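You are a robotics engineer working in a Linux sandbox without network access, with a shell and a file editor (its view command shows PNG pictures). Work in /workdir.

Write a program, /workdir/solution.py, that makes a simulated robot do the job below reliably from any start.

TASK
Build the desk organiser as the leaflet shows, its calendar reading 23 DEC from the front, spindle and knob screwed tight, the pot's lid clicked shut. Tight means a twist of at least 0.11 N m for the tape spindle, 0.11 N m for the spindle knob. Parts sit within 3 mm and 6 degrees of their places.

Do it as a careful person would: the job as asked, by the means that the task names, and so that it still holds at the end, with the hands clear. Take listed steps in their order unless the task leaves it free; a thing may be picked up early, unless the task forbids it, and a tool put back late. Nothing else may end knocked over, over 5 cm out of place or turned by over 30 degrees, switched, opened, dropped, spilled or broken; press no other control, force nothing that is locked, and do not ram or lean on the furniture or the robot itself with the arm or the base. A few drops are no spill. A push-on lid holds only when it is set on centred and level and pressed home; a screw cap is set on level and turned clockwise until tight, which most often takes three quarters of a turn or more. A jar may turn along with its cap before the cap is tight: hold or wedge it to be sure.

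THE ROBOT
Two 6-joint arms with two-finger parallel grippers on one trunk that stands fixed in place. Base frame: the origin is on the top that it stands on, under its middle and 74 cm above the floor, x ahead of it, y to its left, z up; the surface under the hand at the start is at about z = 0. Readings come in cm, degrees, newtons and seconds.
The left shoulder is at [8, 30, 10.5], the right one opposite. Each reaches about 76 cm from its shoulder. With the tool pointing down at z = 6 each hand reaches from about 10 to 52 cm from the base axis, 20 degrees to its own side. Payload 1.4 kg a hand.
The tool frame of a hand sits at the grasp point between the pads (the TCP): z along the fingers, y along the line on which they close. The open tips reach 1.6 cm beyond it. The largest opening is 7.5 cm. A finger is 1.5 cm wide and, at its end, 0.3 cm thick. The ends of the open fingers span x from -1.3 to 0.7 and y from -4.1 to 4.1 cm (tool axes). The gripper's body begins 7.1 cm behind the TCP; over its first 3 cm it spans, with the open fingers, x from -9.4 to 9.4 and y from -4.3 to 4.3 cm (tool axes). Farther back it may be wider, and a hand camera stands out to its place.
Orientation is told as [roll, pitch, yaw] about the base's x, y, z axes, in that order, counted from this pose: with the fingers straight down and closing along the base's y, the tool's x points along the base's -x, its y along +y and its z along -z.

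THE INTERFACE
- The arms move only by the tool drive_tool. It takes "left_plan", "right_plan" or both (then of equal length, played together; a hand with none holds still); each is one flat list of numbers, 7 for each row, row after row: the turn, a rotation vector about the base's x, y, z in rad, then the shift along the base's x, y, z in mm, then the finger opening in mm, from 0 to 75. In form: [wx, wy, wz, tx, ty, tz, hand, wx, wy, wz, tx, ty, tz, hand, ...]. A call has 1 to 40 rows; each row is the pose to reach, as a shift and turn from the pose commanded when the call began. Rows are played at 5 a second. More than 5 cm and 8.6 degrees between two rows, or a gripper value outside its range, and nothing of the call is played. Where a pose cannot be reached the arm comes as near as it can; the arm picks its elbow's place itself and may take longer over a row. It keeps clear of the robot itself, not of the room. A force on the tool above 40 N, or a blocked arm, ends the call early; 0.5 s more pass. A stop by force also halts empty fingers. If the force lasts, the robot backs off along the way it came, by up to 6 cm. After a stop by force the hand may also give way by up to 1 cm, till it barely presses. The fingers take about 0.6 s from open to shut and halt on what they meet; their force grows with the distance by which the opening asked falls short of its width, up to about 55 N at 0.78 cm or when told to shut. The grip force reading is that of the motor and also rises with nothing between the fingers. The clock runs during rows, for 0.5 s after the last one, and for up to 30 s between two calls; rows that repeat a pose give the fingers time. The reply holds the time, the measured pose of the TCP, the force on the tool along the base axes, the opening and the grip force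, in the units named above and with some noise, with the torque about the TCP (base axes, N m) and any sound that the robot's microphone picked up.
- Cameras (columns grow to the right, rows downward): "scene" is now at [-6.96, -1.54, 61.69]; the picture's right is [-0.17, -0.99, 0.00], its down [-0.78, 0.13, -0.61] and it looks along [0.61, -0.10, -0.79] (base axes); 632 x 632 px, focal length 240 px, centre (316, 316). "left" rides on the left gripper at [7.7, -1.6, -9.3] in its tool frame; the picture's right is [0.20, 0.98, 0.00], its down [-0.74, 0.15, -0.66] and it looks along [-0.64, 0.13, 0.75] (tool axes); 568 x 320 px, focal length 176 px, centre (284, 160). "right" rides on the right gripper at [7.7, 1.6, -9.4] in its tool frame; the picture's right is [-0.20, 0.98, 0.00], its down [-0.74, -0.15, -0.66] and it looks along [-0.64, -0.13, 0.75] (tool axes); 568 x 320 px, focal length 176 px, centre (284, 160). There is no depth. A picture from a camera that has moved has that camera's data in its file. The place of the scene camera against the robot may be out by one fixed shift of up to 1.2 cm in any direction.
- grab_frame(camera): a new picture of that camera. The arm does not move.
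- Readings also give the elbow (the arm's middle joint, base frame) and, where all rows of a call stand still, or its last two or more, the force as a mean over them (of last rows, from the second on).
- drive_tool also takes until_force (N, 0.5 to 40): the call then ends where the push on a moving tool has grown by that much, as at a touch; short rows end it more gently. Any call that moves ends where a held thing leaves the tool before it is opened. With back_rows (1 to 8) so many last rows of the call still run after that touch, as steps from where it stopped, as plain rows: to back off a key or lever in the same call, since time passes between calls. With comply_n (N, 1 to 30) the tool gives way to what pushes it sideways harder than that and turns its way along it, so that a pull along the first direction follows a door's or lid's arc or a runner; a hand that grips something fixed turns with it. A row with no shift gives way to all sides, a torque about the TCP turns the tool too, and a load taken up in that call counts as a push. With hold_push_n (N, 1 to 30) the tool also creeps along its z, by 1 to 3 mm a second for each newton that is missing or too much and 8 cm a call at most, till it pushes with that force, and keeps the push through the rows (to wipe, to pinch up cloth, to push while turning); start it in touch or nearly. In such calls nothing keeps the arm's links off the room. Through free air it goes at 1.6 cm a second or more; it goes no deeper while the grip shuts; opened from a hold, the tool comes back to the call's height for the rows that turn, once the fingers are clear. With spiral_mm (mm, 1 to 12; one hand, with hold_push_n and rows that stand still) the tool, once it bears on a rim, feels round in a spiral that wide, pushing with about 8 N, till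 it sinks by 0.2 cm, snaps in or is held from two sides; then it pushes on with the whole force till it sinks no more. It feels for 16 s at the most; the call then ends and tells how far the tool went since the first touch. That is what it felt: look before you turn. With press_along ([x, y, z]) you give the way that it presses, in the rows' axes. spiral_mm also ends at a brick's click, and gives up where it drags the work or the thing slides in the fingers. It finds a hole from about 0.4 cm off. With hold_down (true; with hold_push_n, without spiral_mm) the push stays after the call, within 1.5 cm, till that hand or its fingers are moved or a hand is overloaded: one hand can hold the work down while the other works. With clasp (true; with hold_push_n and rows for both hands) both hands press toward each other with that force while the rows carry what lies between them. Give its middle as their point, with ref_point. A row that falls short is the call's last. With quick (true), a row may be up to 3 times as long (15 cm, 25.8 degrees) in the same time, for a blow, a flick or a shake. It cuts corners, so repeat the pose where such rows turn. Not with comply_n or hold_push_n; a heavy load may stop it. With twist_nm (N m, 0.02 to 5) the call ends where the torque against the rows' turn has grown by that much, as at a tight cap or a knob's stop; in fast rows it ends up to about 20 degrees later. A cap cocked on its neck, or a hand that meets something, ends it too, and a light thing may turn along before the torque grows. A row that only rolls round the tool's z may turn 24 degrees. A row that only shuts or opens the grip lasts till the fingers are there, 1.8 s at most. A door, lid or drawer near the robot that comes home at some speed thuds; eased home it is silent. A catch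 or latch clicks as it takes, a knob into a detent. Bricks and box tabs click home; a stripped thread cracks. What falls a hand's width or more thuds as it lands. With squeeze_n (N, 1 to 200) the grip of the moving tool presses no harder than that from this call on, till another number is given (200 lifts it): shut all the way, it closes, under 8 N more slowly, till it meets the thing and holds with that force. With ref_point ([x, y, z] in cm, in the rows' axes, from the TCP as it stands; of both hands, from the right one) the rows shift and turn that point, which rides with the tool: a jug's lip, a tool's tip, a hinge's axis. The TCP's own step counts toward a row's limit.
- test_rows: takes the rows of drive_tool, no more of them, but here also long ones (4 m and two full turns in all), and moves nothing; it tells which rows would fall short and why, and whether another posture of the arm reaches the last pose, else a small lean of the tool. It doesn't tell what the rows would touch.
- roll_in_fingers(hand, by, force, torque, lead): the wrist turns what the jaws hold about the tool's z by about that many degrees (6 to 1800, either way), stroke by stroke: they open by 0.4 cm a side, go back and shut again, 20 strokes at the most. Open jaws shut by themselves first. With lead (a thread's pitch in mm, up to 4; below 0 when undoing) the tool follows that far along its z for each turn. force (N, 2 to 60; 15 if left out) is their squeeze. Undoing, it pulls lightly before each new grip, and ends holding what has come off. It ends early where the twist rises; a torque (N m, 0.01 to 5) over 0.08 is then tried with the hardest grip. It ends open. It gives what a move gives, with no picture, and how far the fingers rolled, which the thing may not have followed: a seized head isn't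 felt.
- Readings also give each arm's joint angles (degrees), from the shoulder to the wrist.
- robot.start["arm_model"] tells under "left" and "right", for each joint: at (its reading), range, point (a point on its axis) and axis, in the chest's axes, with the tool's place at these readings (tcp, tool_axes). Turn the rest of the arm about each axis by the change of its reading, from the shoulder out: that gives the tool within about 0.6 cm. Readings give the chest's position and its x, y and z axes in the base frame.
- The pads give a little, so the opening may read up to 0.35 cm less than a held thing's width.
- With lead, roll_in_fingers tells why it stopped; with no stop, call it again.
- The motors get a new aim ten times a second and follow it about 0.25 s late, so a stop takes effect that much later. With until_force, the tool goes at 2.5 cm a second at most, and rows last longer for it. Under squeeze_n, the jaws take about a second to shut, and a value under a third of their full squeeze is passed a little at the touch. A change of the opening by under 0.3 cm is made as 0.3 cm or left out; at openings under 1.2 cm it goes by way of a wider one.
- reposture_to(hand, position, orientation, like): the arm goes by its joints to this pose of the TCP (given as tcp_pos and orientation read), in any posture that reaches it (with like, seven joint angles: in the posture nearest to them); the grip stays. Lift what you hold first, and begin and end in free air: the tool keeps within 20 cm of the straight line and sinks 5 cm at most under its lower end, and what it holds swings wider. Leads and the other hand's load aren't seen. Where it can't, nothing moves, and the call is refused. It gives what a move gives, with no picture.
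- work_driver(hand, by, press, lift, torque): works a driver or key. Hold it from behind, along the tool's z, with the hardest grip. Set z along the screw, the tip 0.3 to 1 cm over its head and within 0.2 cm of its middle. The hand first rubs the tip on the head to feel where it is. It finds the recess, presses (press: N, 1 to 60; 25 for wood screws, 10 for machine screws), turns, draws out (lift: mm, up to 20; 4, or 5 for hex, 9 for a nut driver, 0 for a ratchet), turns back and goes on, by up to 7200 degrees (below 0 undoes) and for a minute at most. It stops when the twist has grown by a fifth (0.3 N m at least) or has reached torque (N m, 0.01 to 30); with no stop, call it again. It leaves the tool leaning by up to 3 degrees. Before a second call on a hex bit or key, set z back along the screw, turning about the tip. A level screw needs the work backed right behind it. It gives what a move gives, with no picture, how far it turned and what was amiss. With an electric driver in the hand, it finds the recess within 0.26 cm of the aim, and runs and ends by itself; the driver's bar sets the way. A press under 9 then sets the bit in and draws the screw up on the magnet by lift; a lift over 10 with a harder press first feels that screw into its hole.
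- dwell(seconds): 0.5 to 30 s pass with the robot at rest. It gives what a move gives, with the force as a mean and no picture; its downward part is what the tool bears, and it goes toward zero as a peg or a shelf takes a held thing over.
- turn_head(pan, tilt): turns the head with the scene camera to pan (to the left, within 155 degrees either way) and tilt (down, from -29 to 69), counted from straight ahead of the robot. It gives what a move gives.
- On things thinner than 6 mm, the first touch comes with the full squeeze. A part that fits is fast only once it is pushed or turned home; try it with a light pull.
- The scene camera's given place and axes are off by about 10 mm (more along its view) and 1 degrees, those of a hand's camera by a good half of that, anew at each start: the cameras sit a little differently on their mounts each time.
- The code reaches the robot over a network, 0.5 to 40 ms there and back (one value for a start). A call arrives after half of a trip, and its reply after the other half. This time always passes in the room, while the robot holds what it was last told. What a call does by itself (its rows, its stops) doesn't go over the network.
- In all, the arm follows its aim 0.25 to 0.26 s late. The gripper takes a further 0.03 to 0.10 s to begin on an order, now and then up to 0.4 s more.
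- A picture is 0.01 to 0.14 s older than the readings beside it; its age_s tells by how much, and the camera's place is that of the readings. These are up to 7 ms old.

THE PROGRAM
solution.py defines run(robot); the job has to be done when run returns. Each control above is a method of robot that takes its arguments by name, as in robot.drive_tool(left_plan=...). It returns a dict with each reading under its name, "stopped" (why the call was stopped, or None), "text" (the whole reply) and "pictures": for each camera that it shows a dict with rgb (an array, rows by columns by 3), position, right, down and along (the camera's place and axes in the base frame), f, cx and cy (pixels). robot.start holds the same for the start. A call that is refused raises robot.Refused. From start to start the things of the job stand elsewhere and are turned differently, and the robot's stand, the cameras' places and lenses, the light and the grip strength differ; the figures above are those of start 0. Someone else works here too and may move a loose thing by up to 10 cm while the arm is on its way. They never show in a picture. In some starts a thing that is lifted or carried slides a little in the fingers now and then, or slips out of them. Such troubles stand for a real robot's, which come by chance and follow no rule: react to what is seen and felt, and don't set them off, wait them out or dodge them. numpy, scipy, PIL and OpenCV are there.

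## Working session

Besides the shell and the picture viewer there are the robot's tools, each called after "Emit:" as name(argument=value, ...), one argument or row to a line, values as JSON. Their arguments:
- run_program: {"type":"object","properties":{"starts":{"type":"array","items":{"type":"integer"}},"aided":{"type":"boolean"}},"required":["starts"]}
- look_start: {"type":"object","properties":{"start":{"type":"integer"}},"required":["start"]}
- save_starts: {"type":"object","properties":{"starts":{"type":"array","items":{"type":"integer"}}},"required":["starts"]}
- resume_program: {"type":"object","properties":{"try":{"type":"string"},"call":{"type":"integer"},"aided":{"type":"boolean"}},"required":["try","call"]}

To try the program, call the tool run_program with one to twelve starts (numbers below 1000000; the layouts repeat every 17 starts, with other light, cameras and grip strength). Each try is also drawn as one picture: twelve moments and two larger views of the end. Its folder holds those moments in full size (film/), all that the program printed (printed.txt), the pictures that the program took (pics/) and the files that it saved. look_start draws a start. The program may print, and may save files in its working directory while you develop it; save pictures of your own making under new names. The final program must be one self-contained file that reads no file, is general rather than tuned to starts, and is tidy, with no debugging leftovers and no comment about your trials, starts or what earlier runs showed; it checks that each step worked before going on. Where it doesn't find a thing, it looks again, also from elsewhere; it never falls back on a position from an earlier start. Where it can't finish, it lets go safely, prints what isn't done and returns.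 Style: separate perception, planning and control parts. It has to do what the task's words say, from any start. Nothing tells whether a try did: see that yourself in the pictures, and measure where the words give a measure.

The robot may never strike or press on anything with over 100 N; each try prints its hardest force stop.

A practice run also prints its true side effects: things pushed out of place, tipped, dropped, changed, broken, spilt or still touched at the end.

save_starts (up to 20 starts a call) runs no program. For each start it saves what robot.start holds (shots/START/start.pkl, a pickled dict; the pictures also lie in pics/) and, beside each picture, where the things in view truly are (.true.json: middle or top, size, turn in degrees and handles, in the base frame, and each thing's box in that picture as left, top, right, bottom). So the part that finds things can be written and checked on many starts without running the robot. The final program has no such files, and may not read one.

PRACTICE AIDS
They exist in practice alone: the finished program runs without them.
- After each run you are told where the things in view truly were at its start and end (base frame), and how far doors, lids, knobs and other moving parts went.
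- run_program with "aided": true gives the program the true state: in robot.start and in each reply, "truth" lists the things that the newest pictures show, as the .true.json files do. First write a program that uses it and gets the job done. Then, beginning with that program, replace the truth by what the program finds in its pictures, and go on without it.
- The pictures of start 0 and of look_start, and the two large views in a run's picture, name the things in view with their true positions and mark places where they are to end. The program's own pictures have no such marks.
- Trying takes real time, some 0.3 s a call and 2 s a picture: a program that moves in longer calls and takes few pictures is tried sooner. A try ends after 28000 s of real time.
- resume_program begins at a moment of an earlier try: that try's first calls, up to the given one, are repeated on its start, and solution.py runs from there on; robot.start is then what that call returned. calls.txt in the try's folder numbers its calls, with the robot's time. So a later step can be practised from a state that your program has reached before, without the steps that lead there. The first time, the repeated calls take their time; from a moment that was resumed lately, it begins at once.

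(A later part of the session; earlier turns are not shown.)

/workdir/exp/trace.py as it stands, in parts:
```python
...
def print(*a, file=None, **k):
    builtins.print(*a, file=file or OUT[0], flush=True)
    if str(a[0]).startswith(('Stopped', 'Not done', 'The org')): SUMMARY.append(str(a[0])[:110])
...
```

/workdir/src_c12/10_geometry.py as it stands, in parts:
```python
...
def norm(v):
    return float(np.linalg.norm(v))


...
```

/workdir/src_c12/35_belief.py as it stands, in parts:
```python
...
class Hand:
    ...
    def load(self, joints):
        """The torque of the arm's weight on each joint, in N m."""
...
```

View /workdir/v/a.png

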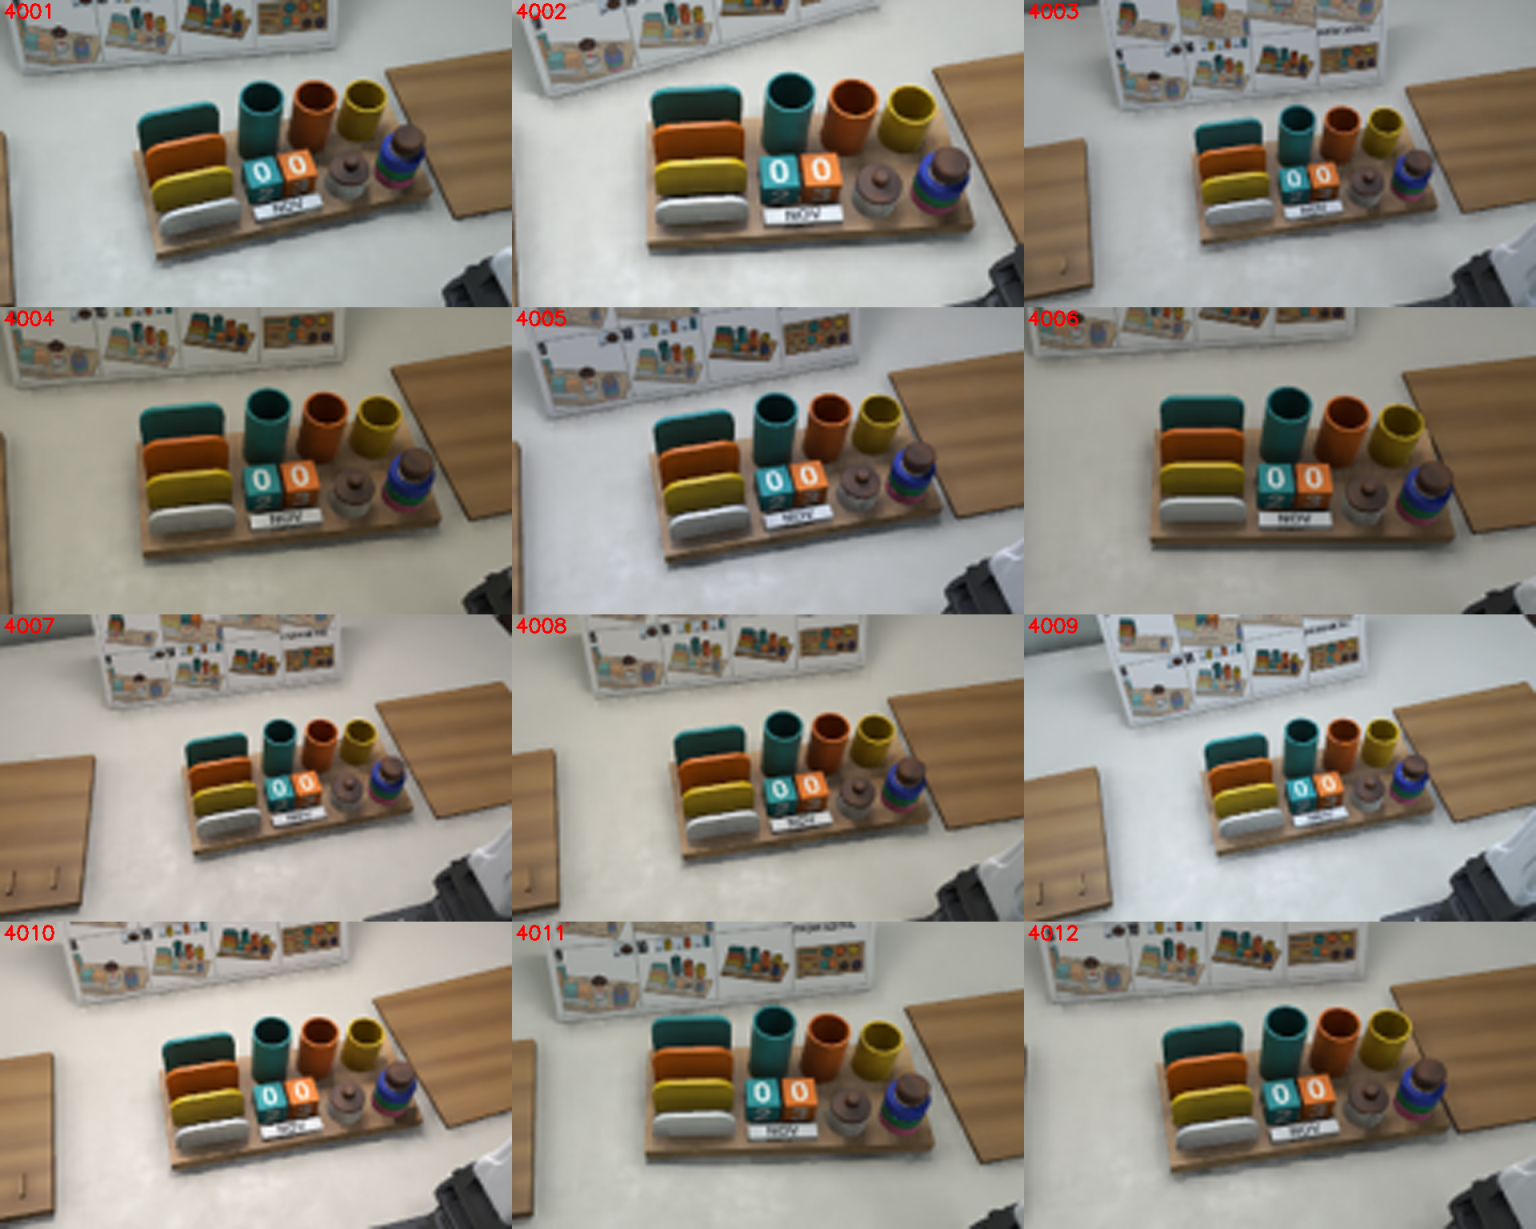

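View /workdir/v/b.png

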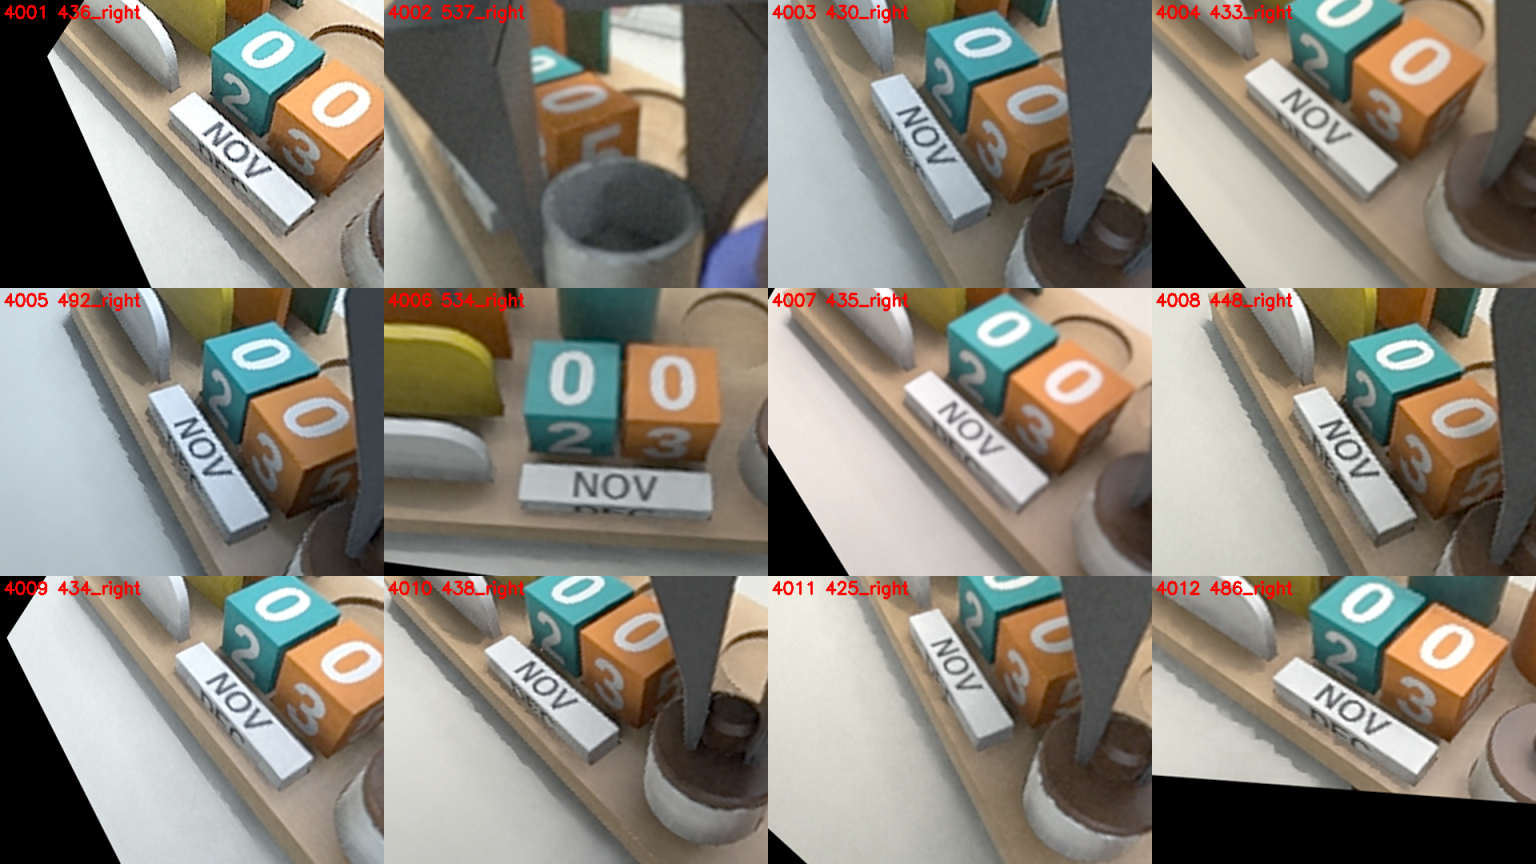

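```bash
cd /workdir && for r in 029 030 031 032 034; do echo $r $(ls -d runs/${r}_* | wc -l) tries: $(grep -h "SETBACK" runs/${r}_*/log.txt | grep -c "did not get"); done
python3 - <<'E'
import re,glob
# runs of many drive calls without a picture, and the number of very short calls (ease) per try
for r in ('033','034','037','038','040'):
    out=[]
    for d in sorted(glob.glob(f'/workdir/runs/{r}_start*')):
        rows=[l.split() for l in open(d+'/calls.txt')]
        t=[float(x[1]) for x in rows]; k=[x[3] for x in rows]
        n=sum(1 for i in range(1,len(t)) if k[i]=='drive_tool' and 1.0<t[i]-t[i-1]<1.25)
        out.append(n)
    print(r,out)
E
```

```text
029 3 tries: 0
030 3 tries: 0
031 12 tries: 0
032 12 tries: 0
034 12 tries: 2
033 [29, 28, 36, 26, 21, 26, 31, 32, 25, 15, 33, 31]
034 [22, 23, 26, 32, 24, 34, 28, 20, 32, 22, 29, 25]
037 [17, 29, 23, 20, 35, 16, 27, 23, 23, 25, 35, 26]
038 [20, 31, 30, 29, 33, 23, 34, 19, 35, 44, 26, 21]
040 [25, 22, 22, 28, 36, 32, 25, 25, 23, 39, 20, 30]
```

```bash
cd /workdir && python3 - <<'E'
import json,glob,numpy as np,os
np.set_printoptions(precision=1,suppress=True)
def tcp(f):
    d=json.load(open(f)); s=1 if 'right' in os.path.basename(f) else -1
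    Rc=np.array([[-0.20*s,0.98,0],[-0.74,-0.15*s,-0.66],[-0.64,-0.13*s,0.75]]).T
    R=np.array([d['right'],d['down'],d['along']]).T@np.linalg.inv(Rc)
    return np.array(d['position'])-R@[7.7,1.6*s,-9.4],R
for run,lo,hi in (('040_start4006',340,450),('040_start4010',440,490),('040_start4005',420,500)):
    print(run)
    row=[]
    for f in sorted(glob.glob(f'/workdir/runs/{run}/pics/*_[lr]*.json')):
        n=int(os.path.basename(f).split('_')[0])
        if lo<=n<=hi:
            p,R=tcp(f); row.append(f"{os.path.basename(f)[:5]}{p} l{np.degrees(np.arccos(min(1,-R[2,2]/np.linalg.norm(R[:,2])))):.0f}")
    print('; '.join(row))
E
```

```text
040_start4006
340_r[17.9 13.5  6.1] l22; 348_r[ 26.9 -16.    7.1] l13; 351_r[ 26.7 -15.8   5.4] l14; 356_r[ 26.8 -16.    3.8] l20; 358_r[ 26.9 -16.    7.4] l20; 362_l[31.  19.7  7.7] l2; 370_l[27.8  6.4  4.4] l3; 374_l[28.3  6.9  6.3] l2; 377_r[28.3  5.2  6. ] l11; 382_r[ 26.9 -20.2   7.3] l25; 384_r[ 26.5 -20.1   5.7] l25; 393_r[ 26.6 -20.    4.2] l16; 395_r[ 26.9 -20.    7.8] l16; 398_l[23.5 20.   6.7] l17; 404_l[ 22.9 -16.3   6.6] l15; 406_l[ 23.1 -16.    4.7] l14; 419_l[ 23.3 -16.7   4.3] l18; 422_l[ 22.9 -16.7   4.8] l22; 435_l[ 23.3 -16.6   4.3] l18; 438_l[ 23.4 -16.6   5.1] l20; 443_l[21.5  7.   4.5] l13; 447_l[21.6  6.7  4.6] l12
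040_start4010
443_r[ 24.4 -22.7   9.6] l5; 445_r[ 42.5 -45.1  12.8] l6; 452_r[ 32.  -15.6  11.1] l11; 454_r[ 31.8 -15.5   9.3] l11; 462_r[ 32.1 -14.6   8. ] l6; 464_r[ 32.3 -14.7  13.6] l6; 467_r[ 42.  -68.   11.3] l14; 476_r[ 40.6 -67.8  10.6] l16; 486_r[ 31.5 -22.9   9.9] l22; 488_r[ 31.5 -22.5   7.5] l22
040_start4005
422_r[ 32.1 -39.2   6.5] l2; 430_r[ 24.3 -25.4   7.1] l9; 432_r[ 24.2 -25.4   5.6] l9; 438_r[ 24.3 -25.2   4.1] l2; 440_r[ 24.3 -25.2   7.7] l2; 442_r[ 31.9 -45.4   5.9] l1; 448_r[ 24.4 -24.9   9.3] l3; 450_r[ 24.5 -24.9   7.8] l2; 459_r[ 24.4 -25.    7.2] l2; 462_r[ 24.5 -25.    7.9] l2; 471_r[ 24.3 -25.    7.2] l2; 474_r[ 24.5 -24.9   7.9] l2; 482_r[ 24.4 -25.    7.2] l4; 485_r[ 24.6 -25.    7.9] l4; 492_r[ 24.4 -25.    7.2] l4; 496_r[ 24.3 -25.3   9.4] l3; 498_r[ 24.3 -25.4   8. ] l3
```

```bash
cd /workdir && python3 - <<'E'
import cv2,numpy as np,glob
rows=[]
for run,ids,box in (('040_start4005',[448,450,459,471,492,498,None,None],(60,260,170,390)),('040_start4006',[404,406,419,422,435,438],(40,240,170,390))):
    fs=sorted(glob.glob(f'/workdir/runs/{run}/pics/*_[lr]*.png'))
    if run.endswith('5'):
        later=[int(f.split('/')[-1][:3]) for f in fs if int(f.split('/')[-1][:3])>498][:2]
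        ids=[448,450,459,492]+later
    ims=[]
    for i in ids:
        f=[f for f in fs if f.split('/')[-1].startswith(f'{i:03d}_')][0]
        im=cv2.resize(cv2.imread(f)[box[0]:box[1],box[2]:box[3]],None,fx=1.4,fy=1.4,interpolation=cv2.INTER_CUBIC); cv2.putText(im,str(i),(5,20),0,0.6,(0,0,255),2); ims.append(im)
    rows.append(np.hstack(ims))
cv2.imwrite('/workdir/v/c.png',np.vstack(rows))
E
grep -h "SETBACK" -B12 runs/034_*/log.txt | grep -B12 "did not get" | cut -c1-160
```

```text
  screwed True [ 0.02 -0.02  0.04] 0.1
MOVE call 85 cpu 11 pink roll right [ 44.5 -66.4   2. ] lean15 yaw-160 -> [ 24.2 -31.5   4.1] lean15 yaw-111 seat
  LAG 87 [ 0.04 -0.09  0.52] [ 0.25 -0.04  0.23] margin 2.3
  look 89 right yellow cup:illegible
  pick pink roll seen True [-0.03  0.04  0.01] [-0.04 -0.07  0.  ]
  settle [ 0.11  0.13 -0.26] [-0.38  0.42  0.31]
  LAG 90 [ 0.36 -0.09 -0.48] [-0.37  0.62  0.27] margin 2.8
  settle [-0.06 -0.08  0.5 ] [-0.39  0.34  0.65]
  LAG 92 [ 0.01  0.1  -0.67] [-0.46  0.44  0.52] margin 2.7
  settle [-0.06  0.05  0.45] [-0.27  0.13  0.24]
  LAG 94 [ 0.13  0.08 -0.54] [-0.81  0.36  0.41] margin 2.6
Setback with the pink roll: the hand did not get to its place.
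  SETBACK the hand did not get to its place
--
--
  held False True [0. 0. 0. 0. 0. 0.] [0.75 0.41 3.76]
  lead [1. 0. 0.]
  LAG 461 [0.53 0.13 2.1 ] [-3.12 -0.8   0.72] margin 16.7
  look 462 right 
  held False True [0. 0. 0. 0. 0. 0.] [0.67 0.06 3.46]
  settle [-0.18  0.59 -2.1 ] [-2.73 -0.91  0.37]
  LAG 463 [0.42 0.2  0.34] [-0.46  1.24 -0.79] margin 16.8
  settle [-0.23 -0.47 -0.31] [-0.16  1.5  -0.44]
  LAG 464 [ 0.56  0.19 -0.34] [0.07 2.09 0.01] margin 16.2
  settle [-0.25 -0.82 -0.02] [-0.06  1.82  0.62]
  LAG 465 [ 0.67  0.33 -0.47] [-0.21  2.04  0.9 ] margin 16.4
Setback with the yellow cup: the hand did not get to its place.
  SETBACK the hand did not get to its place
```

View /workdir/v/c.png

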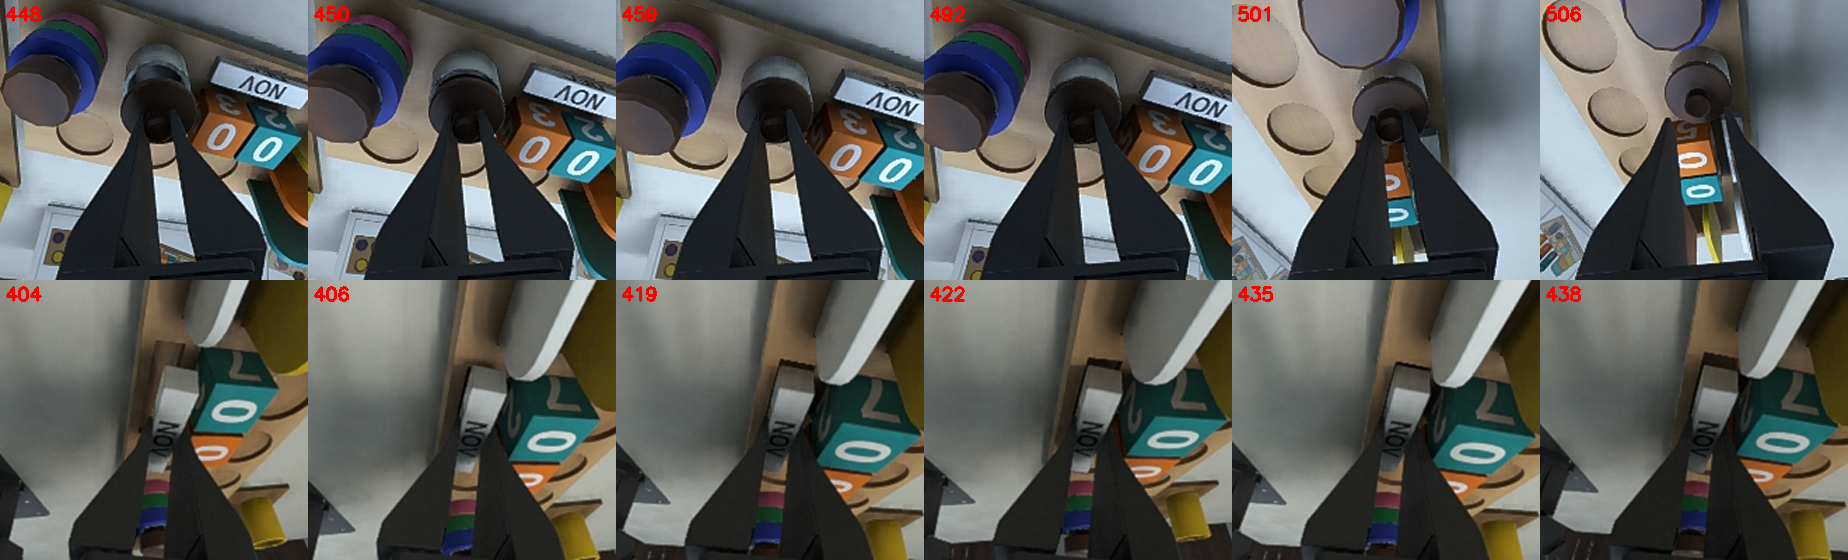

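```bash
cd /workdir && cmp solution.py runs/040_start4012/solution.py && cmp solution.py runs/037_start240/solution.py && echo "solution.py is the file that ran" && OMP_NUM_THREADS=1 python3 - <<'E'
import numpy as np, solution as S
K={k.name:k for k in S.PARTS}
print(list(K))
names=['white divider','yellow divider','orange divider','teal divider','teal cup','orange cup','yellow cup','teal cube','orange cube','month bar','pot','pink roll','green roll','blue roll','lid']
seat=np.array([np.asarray(K[n].seat)[:2,3] for n in names])
D={4001:"29.5 -17.9 -87 24.2 -7.7 27.4 -7.5 30.6 -7.4 33.8 -7.2 33.3 -16.2 33.5 -22.5 33.8 -28.6 27.6 -15.2 27.7 -19.2 24.0 -17.4 26.2 -24.7 26.5 -30.7 26.5 -30.6 26.5 -30.6 26.2 -24.7",
4002:"25.4 -16.6 -99 22.2 -5.5 25.4 -6.0 28.5 -6.5 31.7 -6.9 29.3 -15.7 28.4 -21.9 27.5 -27.9 24.0 -13.6 23.4 -17.6 20.1 -15.1 20.8 -22.6 19.9 -28.6 20.0 -28.5 20.0 -28.5 20.8 -22.6",
4003:"28.5 -16.7 -91 24.0 -6.1 27.2 -6.2 30.3 -6.3 33.6 -6.4 32.3 -15.3 32.2 -21.5 32.0 -27.7 26.8 -13.9 26.7 -17.9 23.0 -15.8 24.7 -23.3 24.5 -29.3 24.6 -29.2 24.6 -29.2 24.7 -23.3",
4004:"28.8 -17.2 -96 25.2 -6.2 28.3 -6.6 31.5 -7.0 34.7 -7.2 32.8 -16.1 32.1 -22.3 31.5 -28.5 27.4 -14.2 27.0 -18.2 23.5 -15.9 24.5 -23.4 23.9 -29.3 23.9 -29.4 24.0 -29.3 24.5 -23.4",
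4005:"28.2 -18.4 -91 23.6 -7.8 26.8 -7.8 30.0 -8.0 33.2 -8.0 32.0 -16.9 32.0 -23.2 31.8 -29.4 26.5 -15.6 26.4 -19.5 22.8 -17.6 24.5 -25.0 24.4 -30.9 24.4 -30.9 24.4 -30.9 24.5 -25.0",
4006:"28.6 -18.4 -98 25.4 -7.4 28.5 -7.8 31.7 -8.3 34.8 -8.8 32.6 -17.5 31.6 -23.7 30.8 -29.7 27.3 -15.4 26.7 -19.4 23.3 -16.8 24.1 -24.4 23.3 -30.4 23.2 -30.4 23.2 -30.3 24.1 -24.4",
4007:"29.0 -16.9 -91 24.3 -6.3 27.5 -6.4 30.7 -6.4 33.9 -6.5 32.8 -15.4 32.7 -21.7 32.6 -27.9 27.3 -14.0 27.2 -18.0 23.5 -16.1 25.3 -23.5 25.2 -29.5 25.2 -29.5 25.3 -29.4 25.3 -23.5",
4008:"28.7 -18.0 -91 24.0 -7.4 27.2 -7.5 30.4 -7.6 33.6 -7.5 32.5 -16.5 32.4 -22.7 32.4 -28.9 27.0 -15.2 26.9 -19.2 23.2 -17.2 25.0 -24.6 24.9 -30.6 24.9 -30.5 24.9 -30.6 25.0 -24.6",
4009:"30.0 -17.9 -92 25.6 -7.3 28.8 -7.3 32.0 -7.5 35.2 -7.6 33.9 -16.6 33.7 -22.8 33.5 -28.9 28.4 -15.1 28.2 -19.1 24.6 -16.9 26.2 -24.5 26.0 -30.4 25.9 -30.4 26.0 -30.4 26.2 -24.5",
4010:"28.2 -17.0 -92 23.7 -6.4 26.9 -6.4 30.1 -6.5 33.3 -6.7 32.1 -15.6 31.9 -21.8 31.7 -28.1 26.5 -14.2 26.4 -18.2 22.7 -16.0 24.4 -23.5 24.1 -29.4 24.1 -29.5 24.1 -29.5 24.4 -23.5",
4011:"30.2 -16.0 -96 26.6 -5.1 29.7 -5.4 32.9 -5.8 36.1 -6.1 34.1 -15.0 33.4 -21.1 32.7 -27.3 28.7 -13.0 28.3 -17.1 24.8 -14.6 25.8 -22.2 25.2 -28.2 25.1 -28.1 25.2 -28.1 25.8 -22.2",
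4012:"27.9 -18.9 -92 23.4 -8.3 26.5 -8.3 29.8 -8.4 32.9 -8.5 31.7 -17.4 31.6 -23.6 31.4 -29.9 26.2 -16.0 26.1 -20.0 22.5 -17.9 24.1 -25.4 23.8 -31.4 23.9 -31.4 23.9 -31.3 24.1 -25.4"}
for s,t in D.items():
    v=np.array(t.split(),float); a=np.radians(v[2]); R=np.array([[np.cos(a),-np.sin(a)],[np.sin(a),np.cos(a)]])
    e=np.linalg.norm((v[3:].reshape(-1,2)-v[:2])@R-seat,axis=1)
    print(s,'worst %.1f mm'%(10*e.max()),names[e.argmax()])
E
```

```text
solution.py is the file that ran
['spindle', 'pink roll', 'green roll', 'blue roll', 'knob', 'teal divider', 'orange divider', 'yellow divider', 'white divider', 'teal cube', 'orange cube', 'month bar', 'pot', 'lid', 'teal cup', 'orange cup', 'yellow cup']
4001 worst 1.1 mm orange cup
4002 worst 1.6 mm month bar
4003 worst 1.9 mm pink roll
4004 worst 1.2 mm orange cube
4005 worst 1.0 mm month bar
4006 worst 1.6 mm orange cup
4007 worst 1.5 mm month bar
4008 worst 1.5 mm month bar
4009 worst 1.3 mm pot
4010 worst 1.3 mm month bar
4011 worst 2.1 mm green roll
4012 worst 1.8 mm teal divider
```

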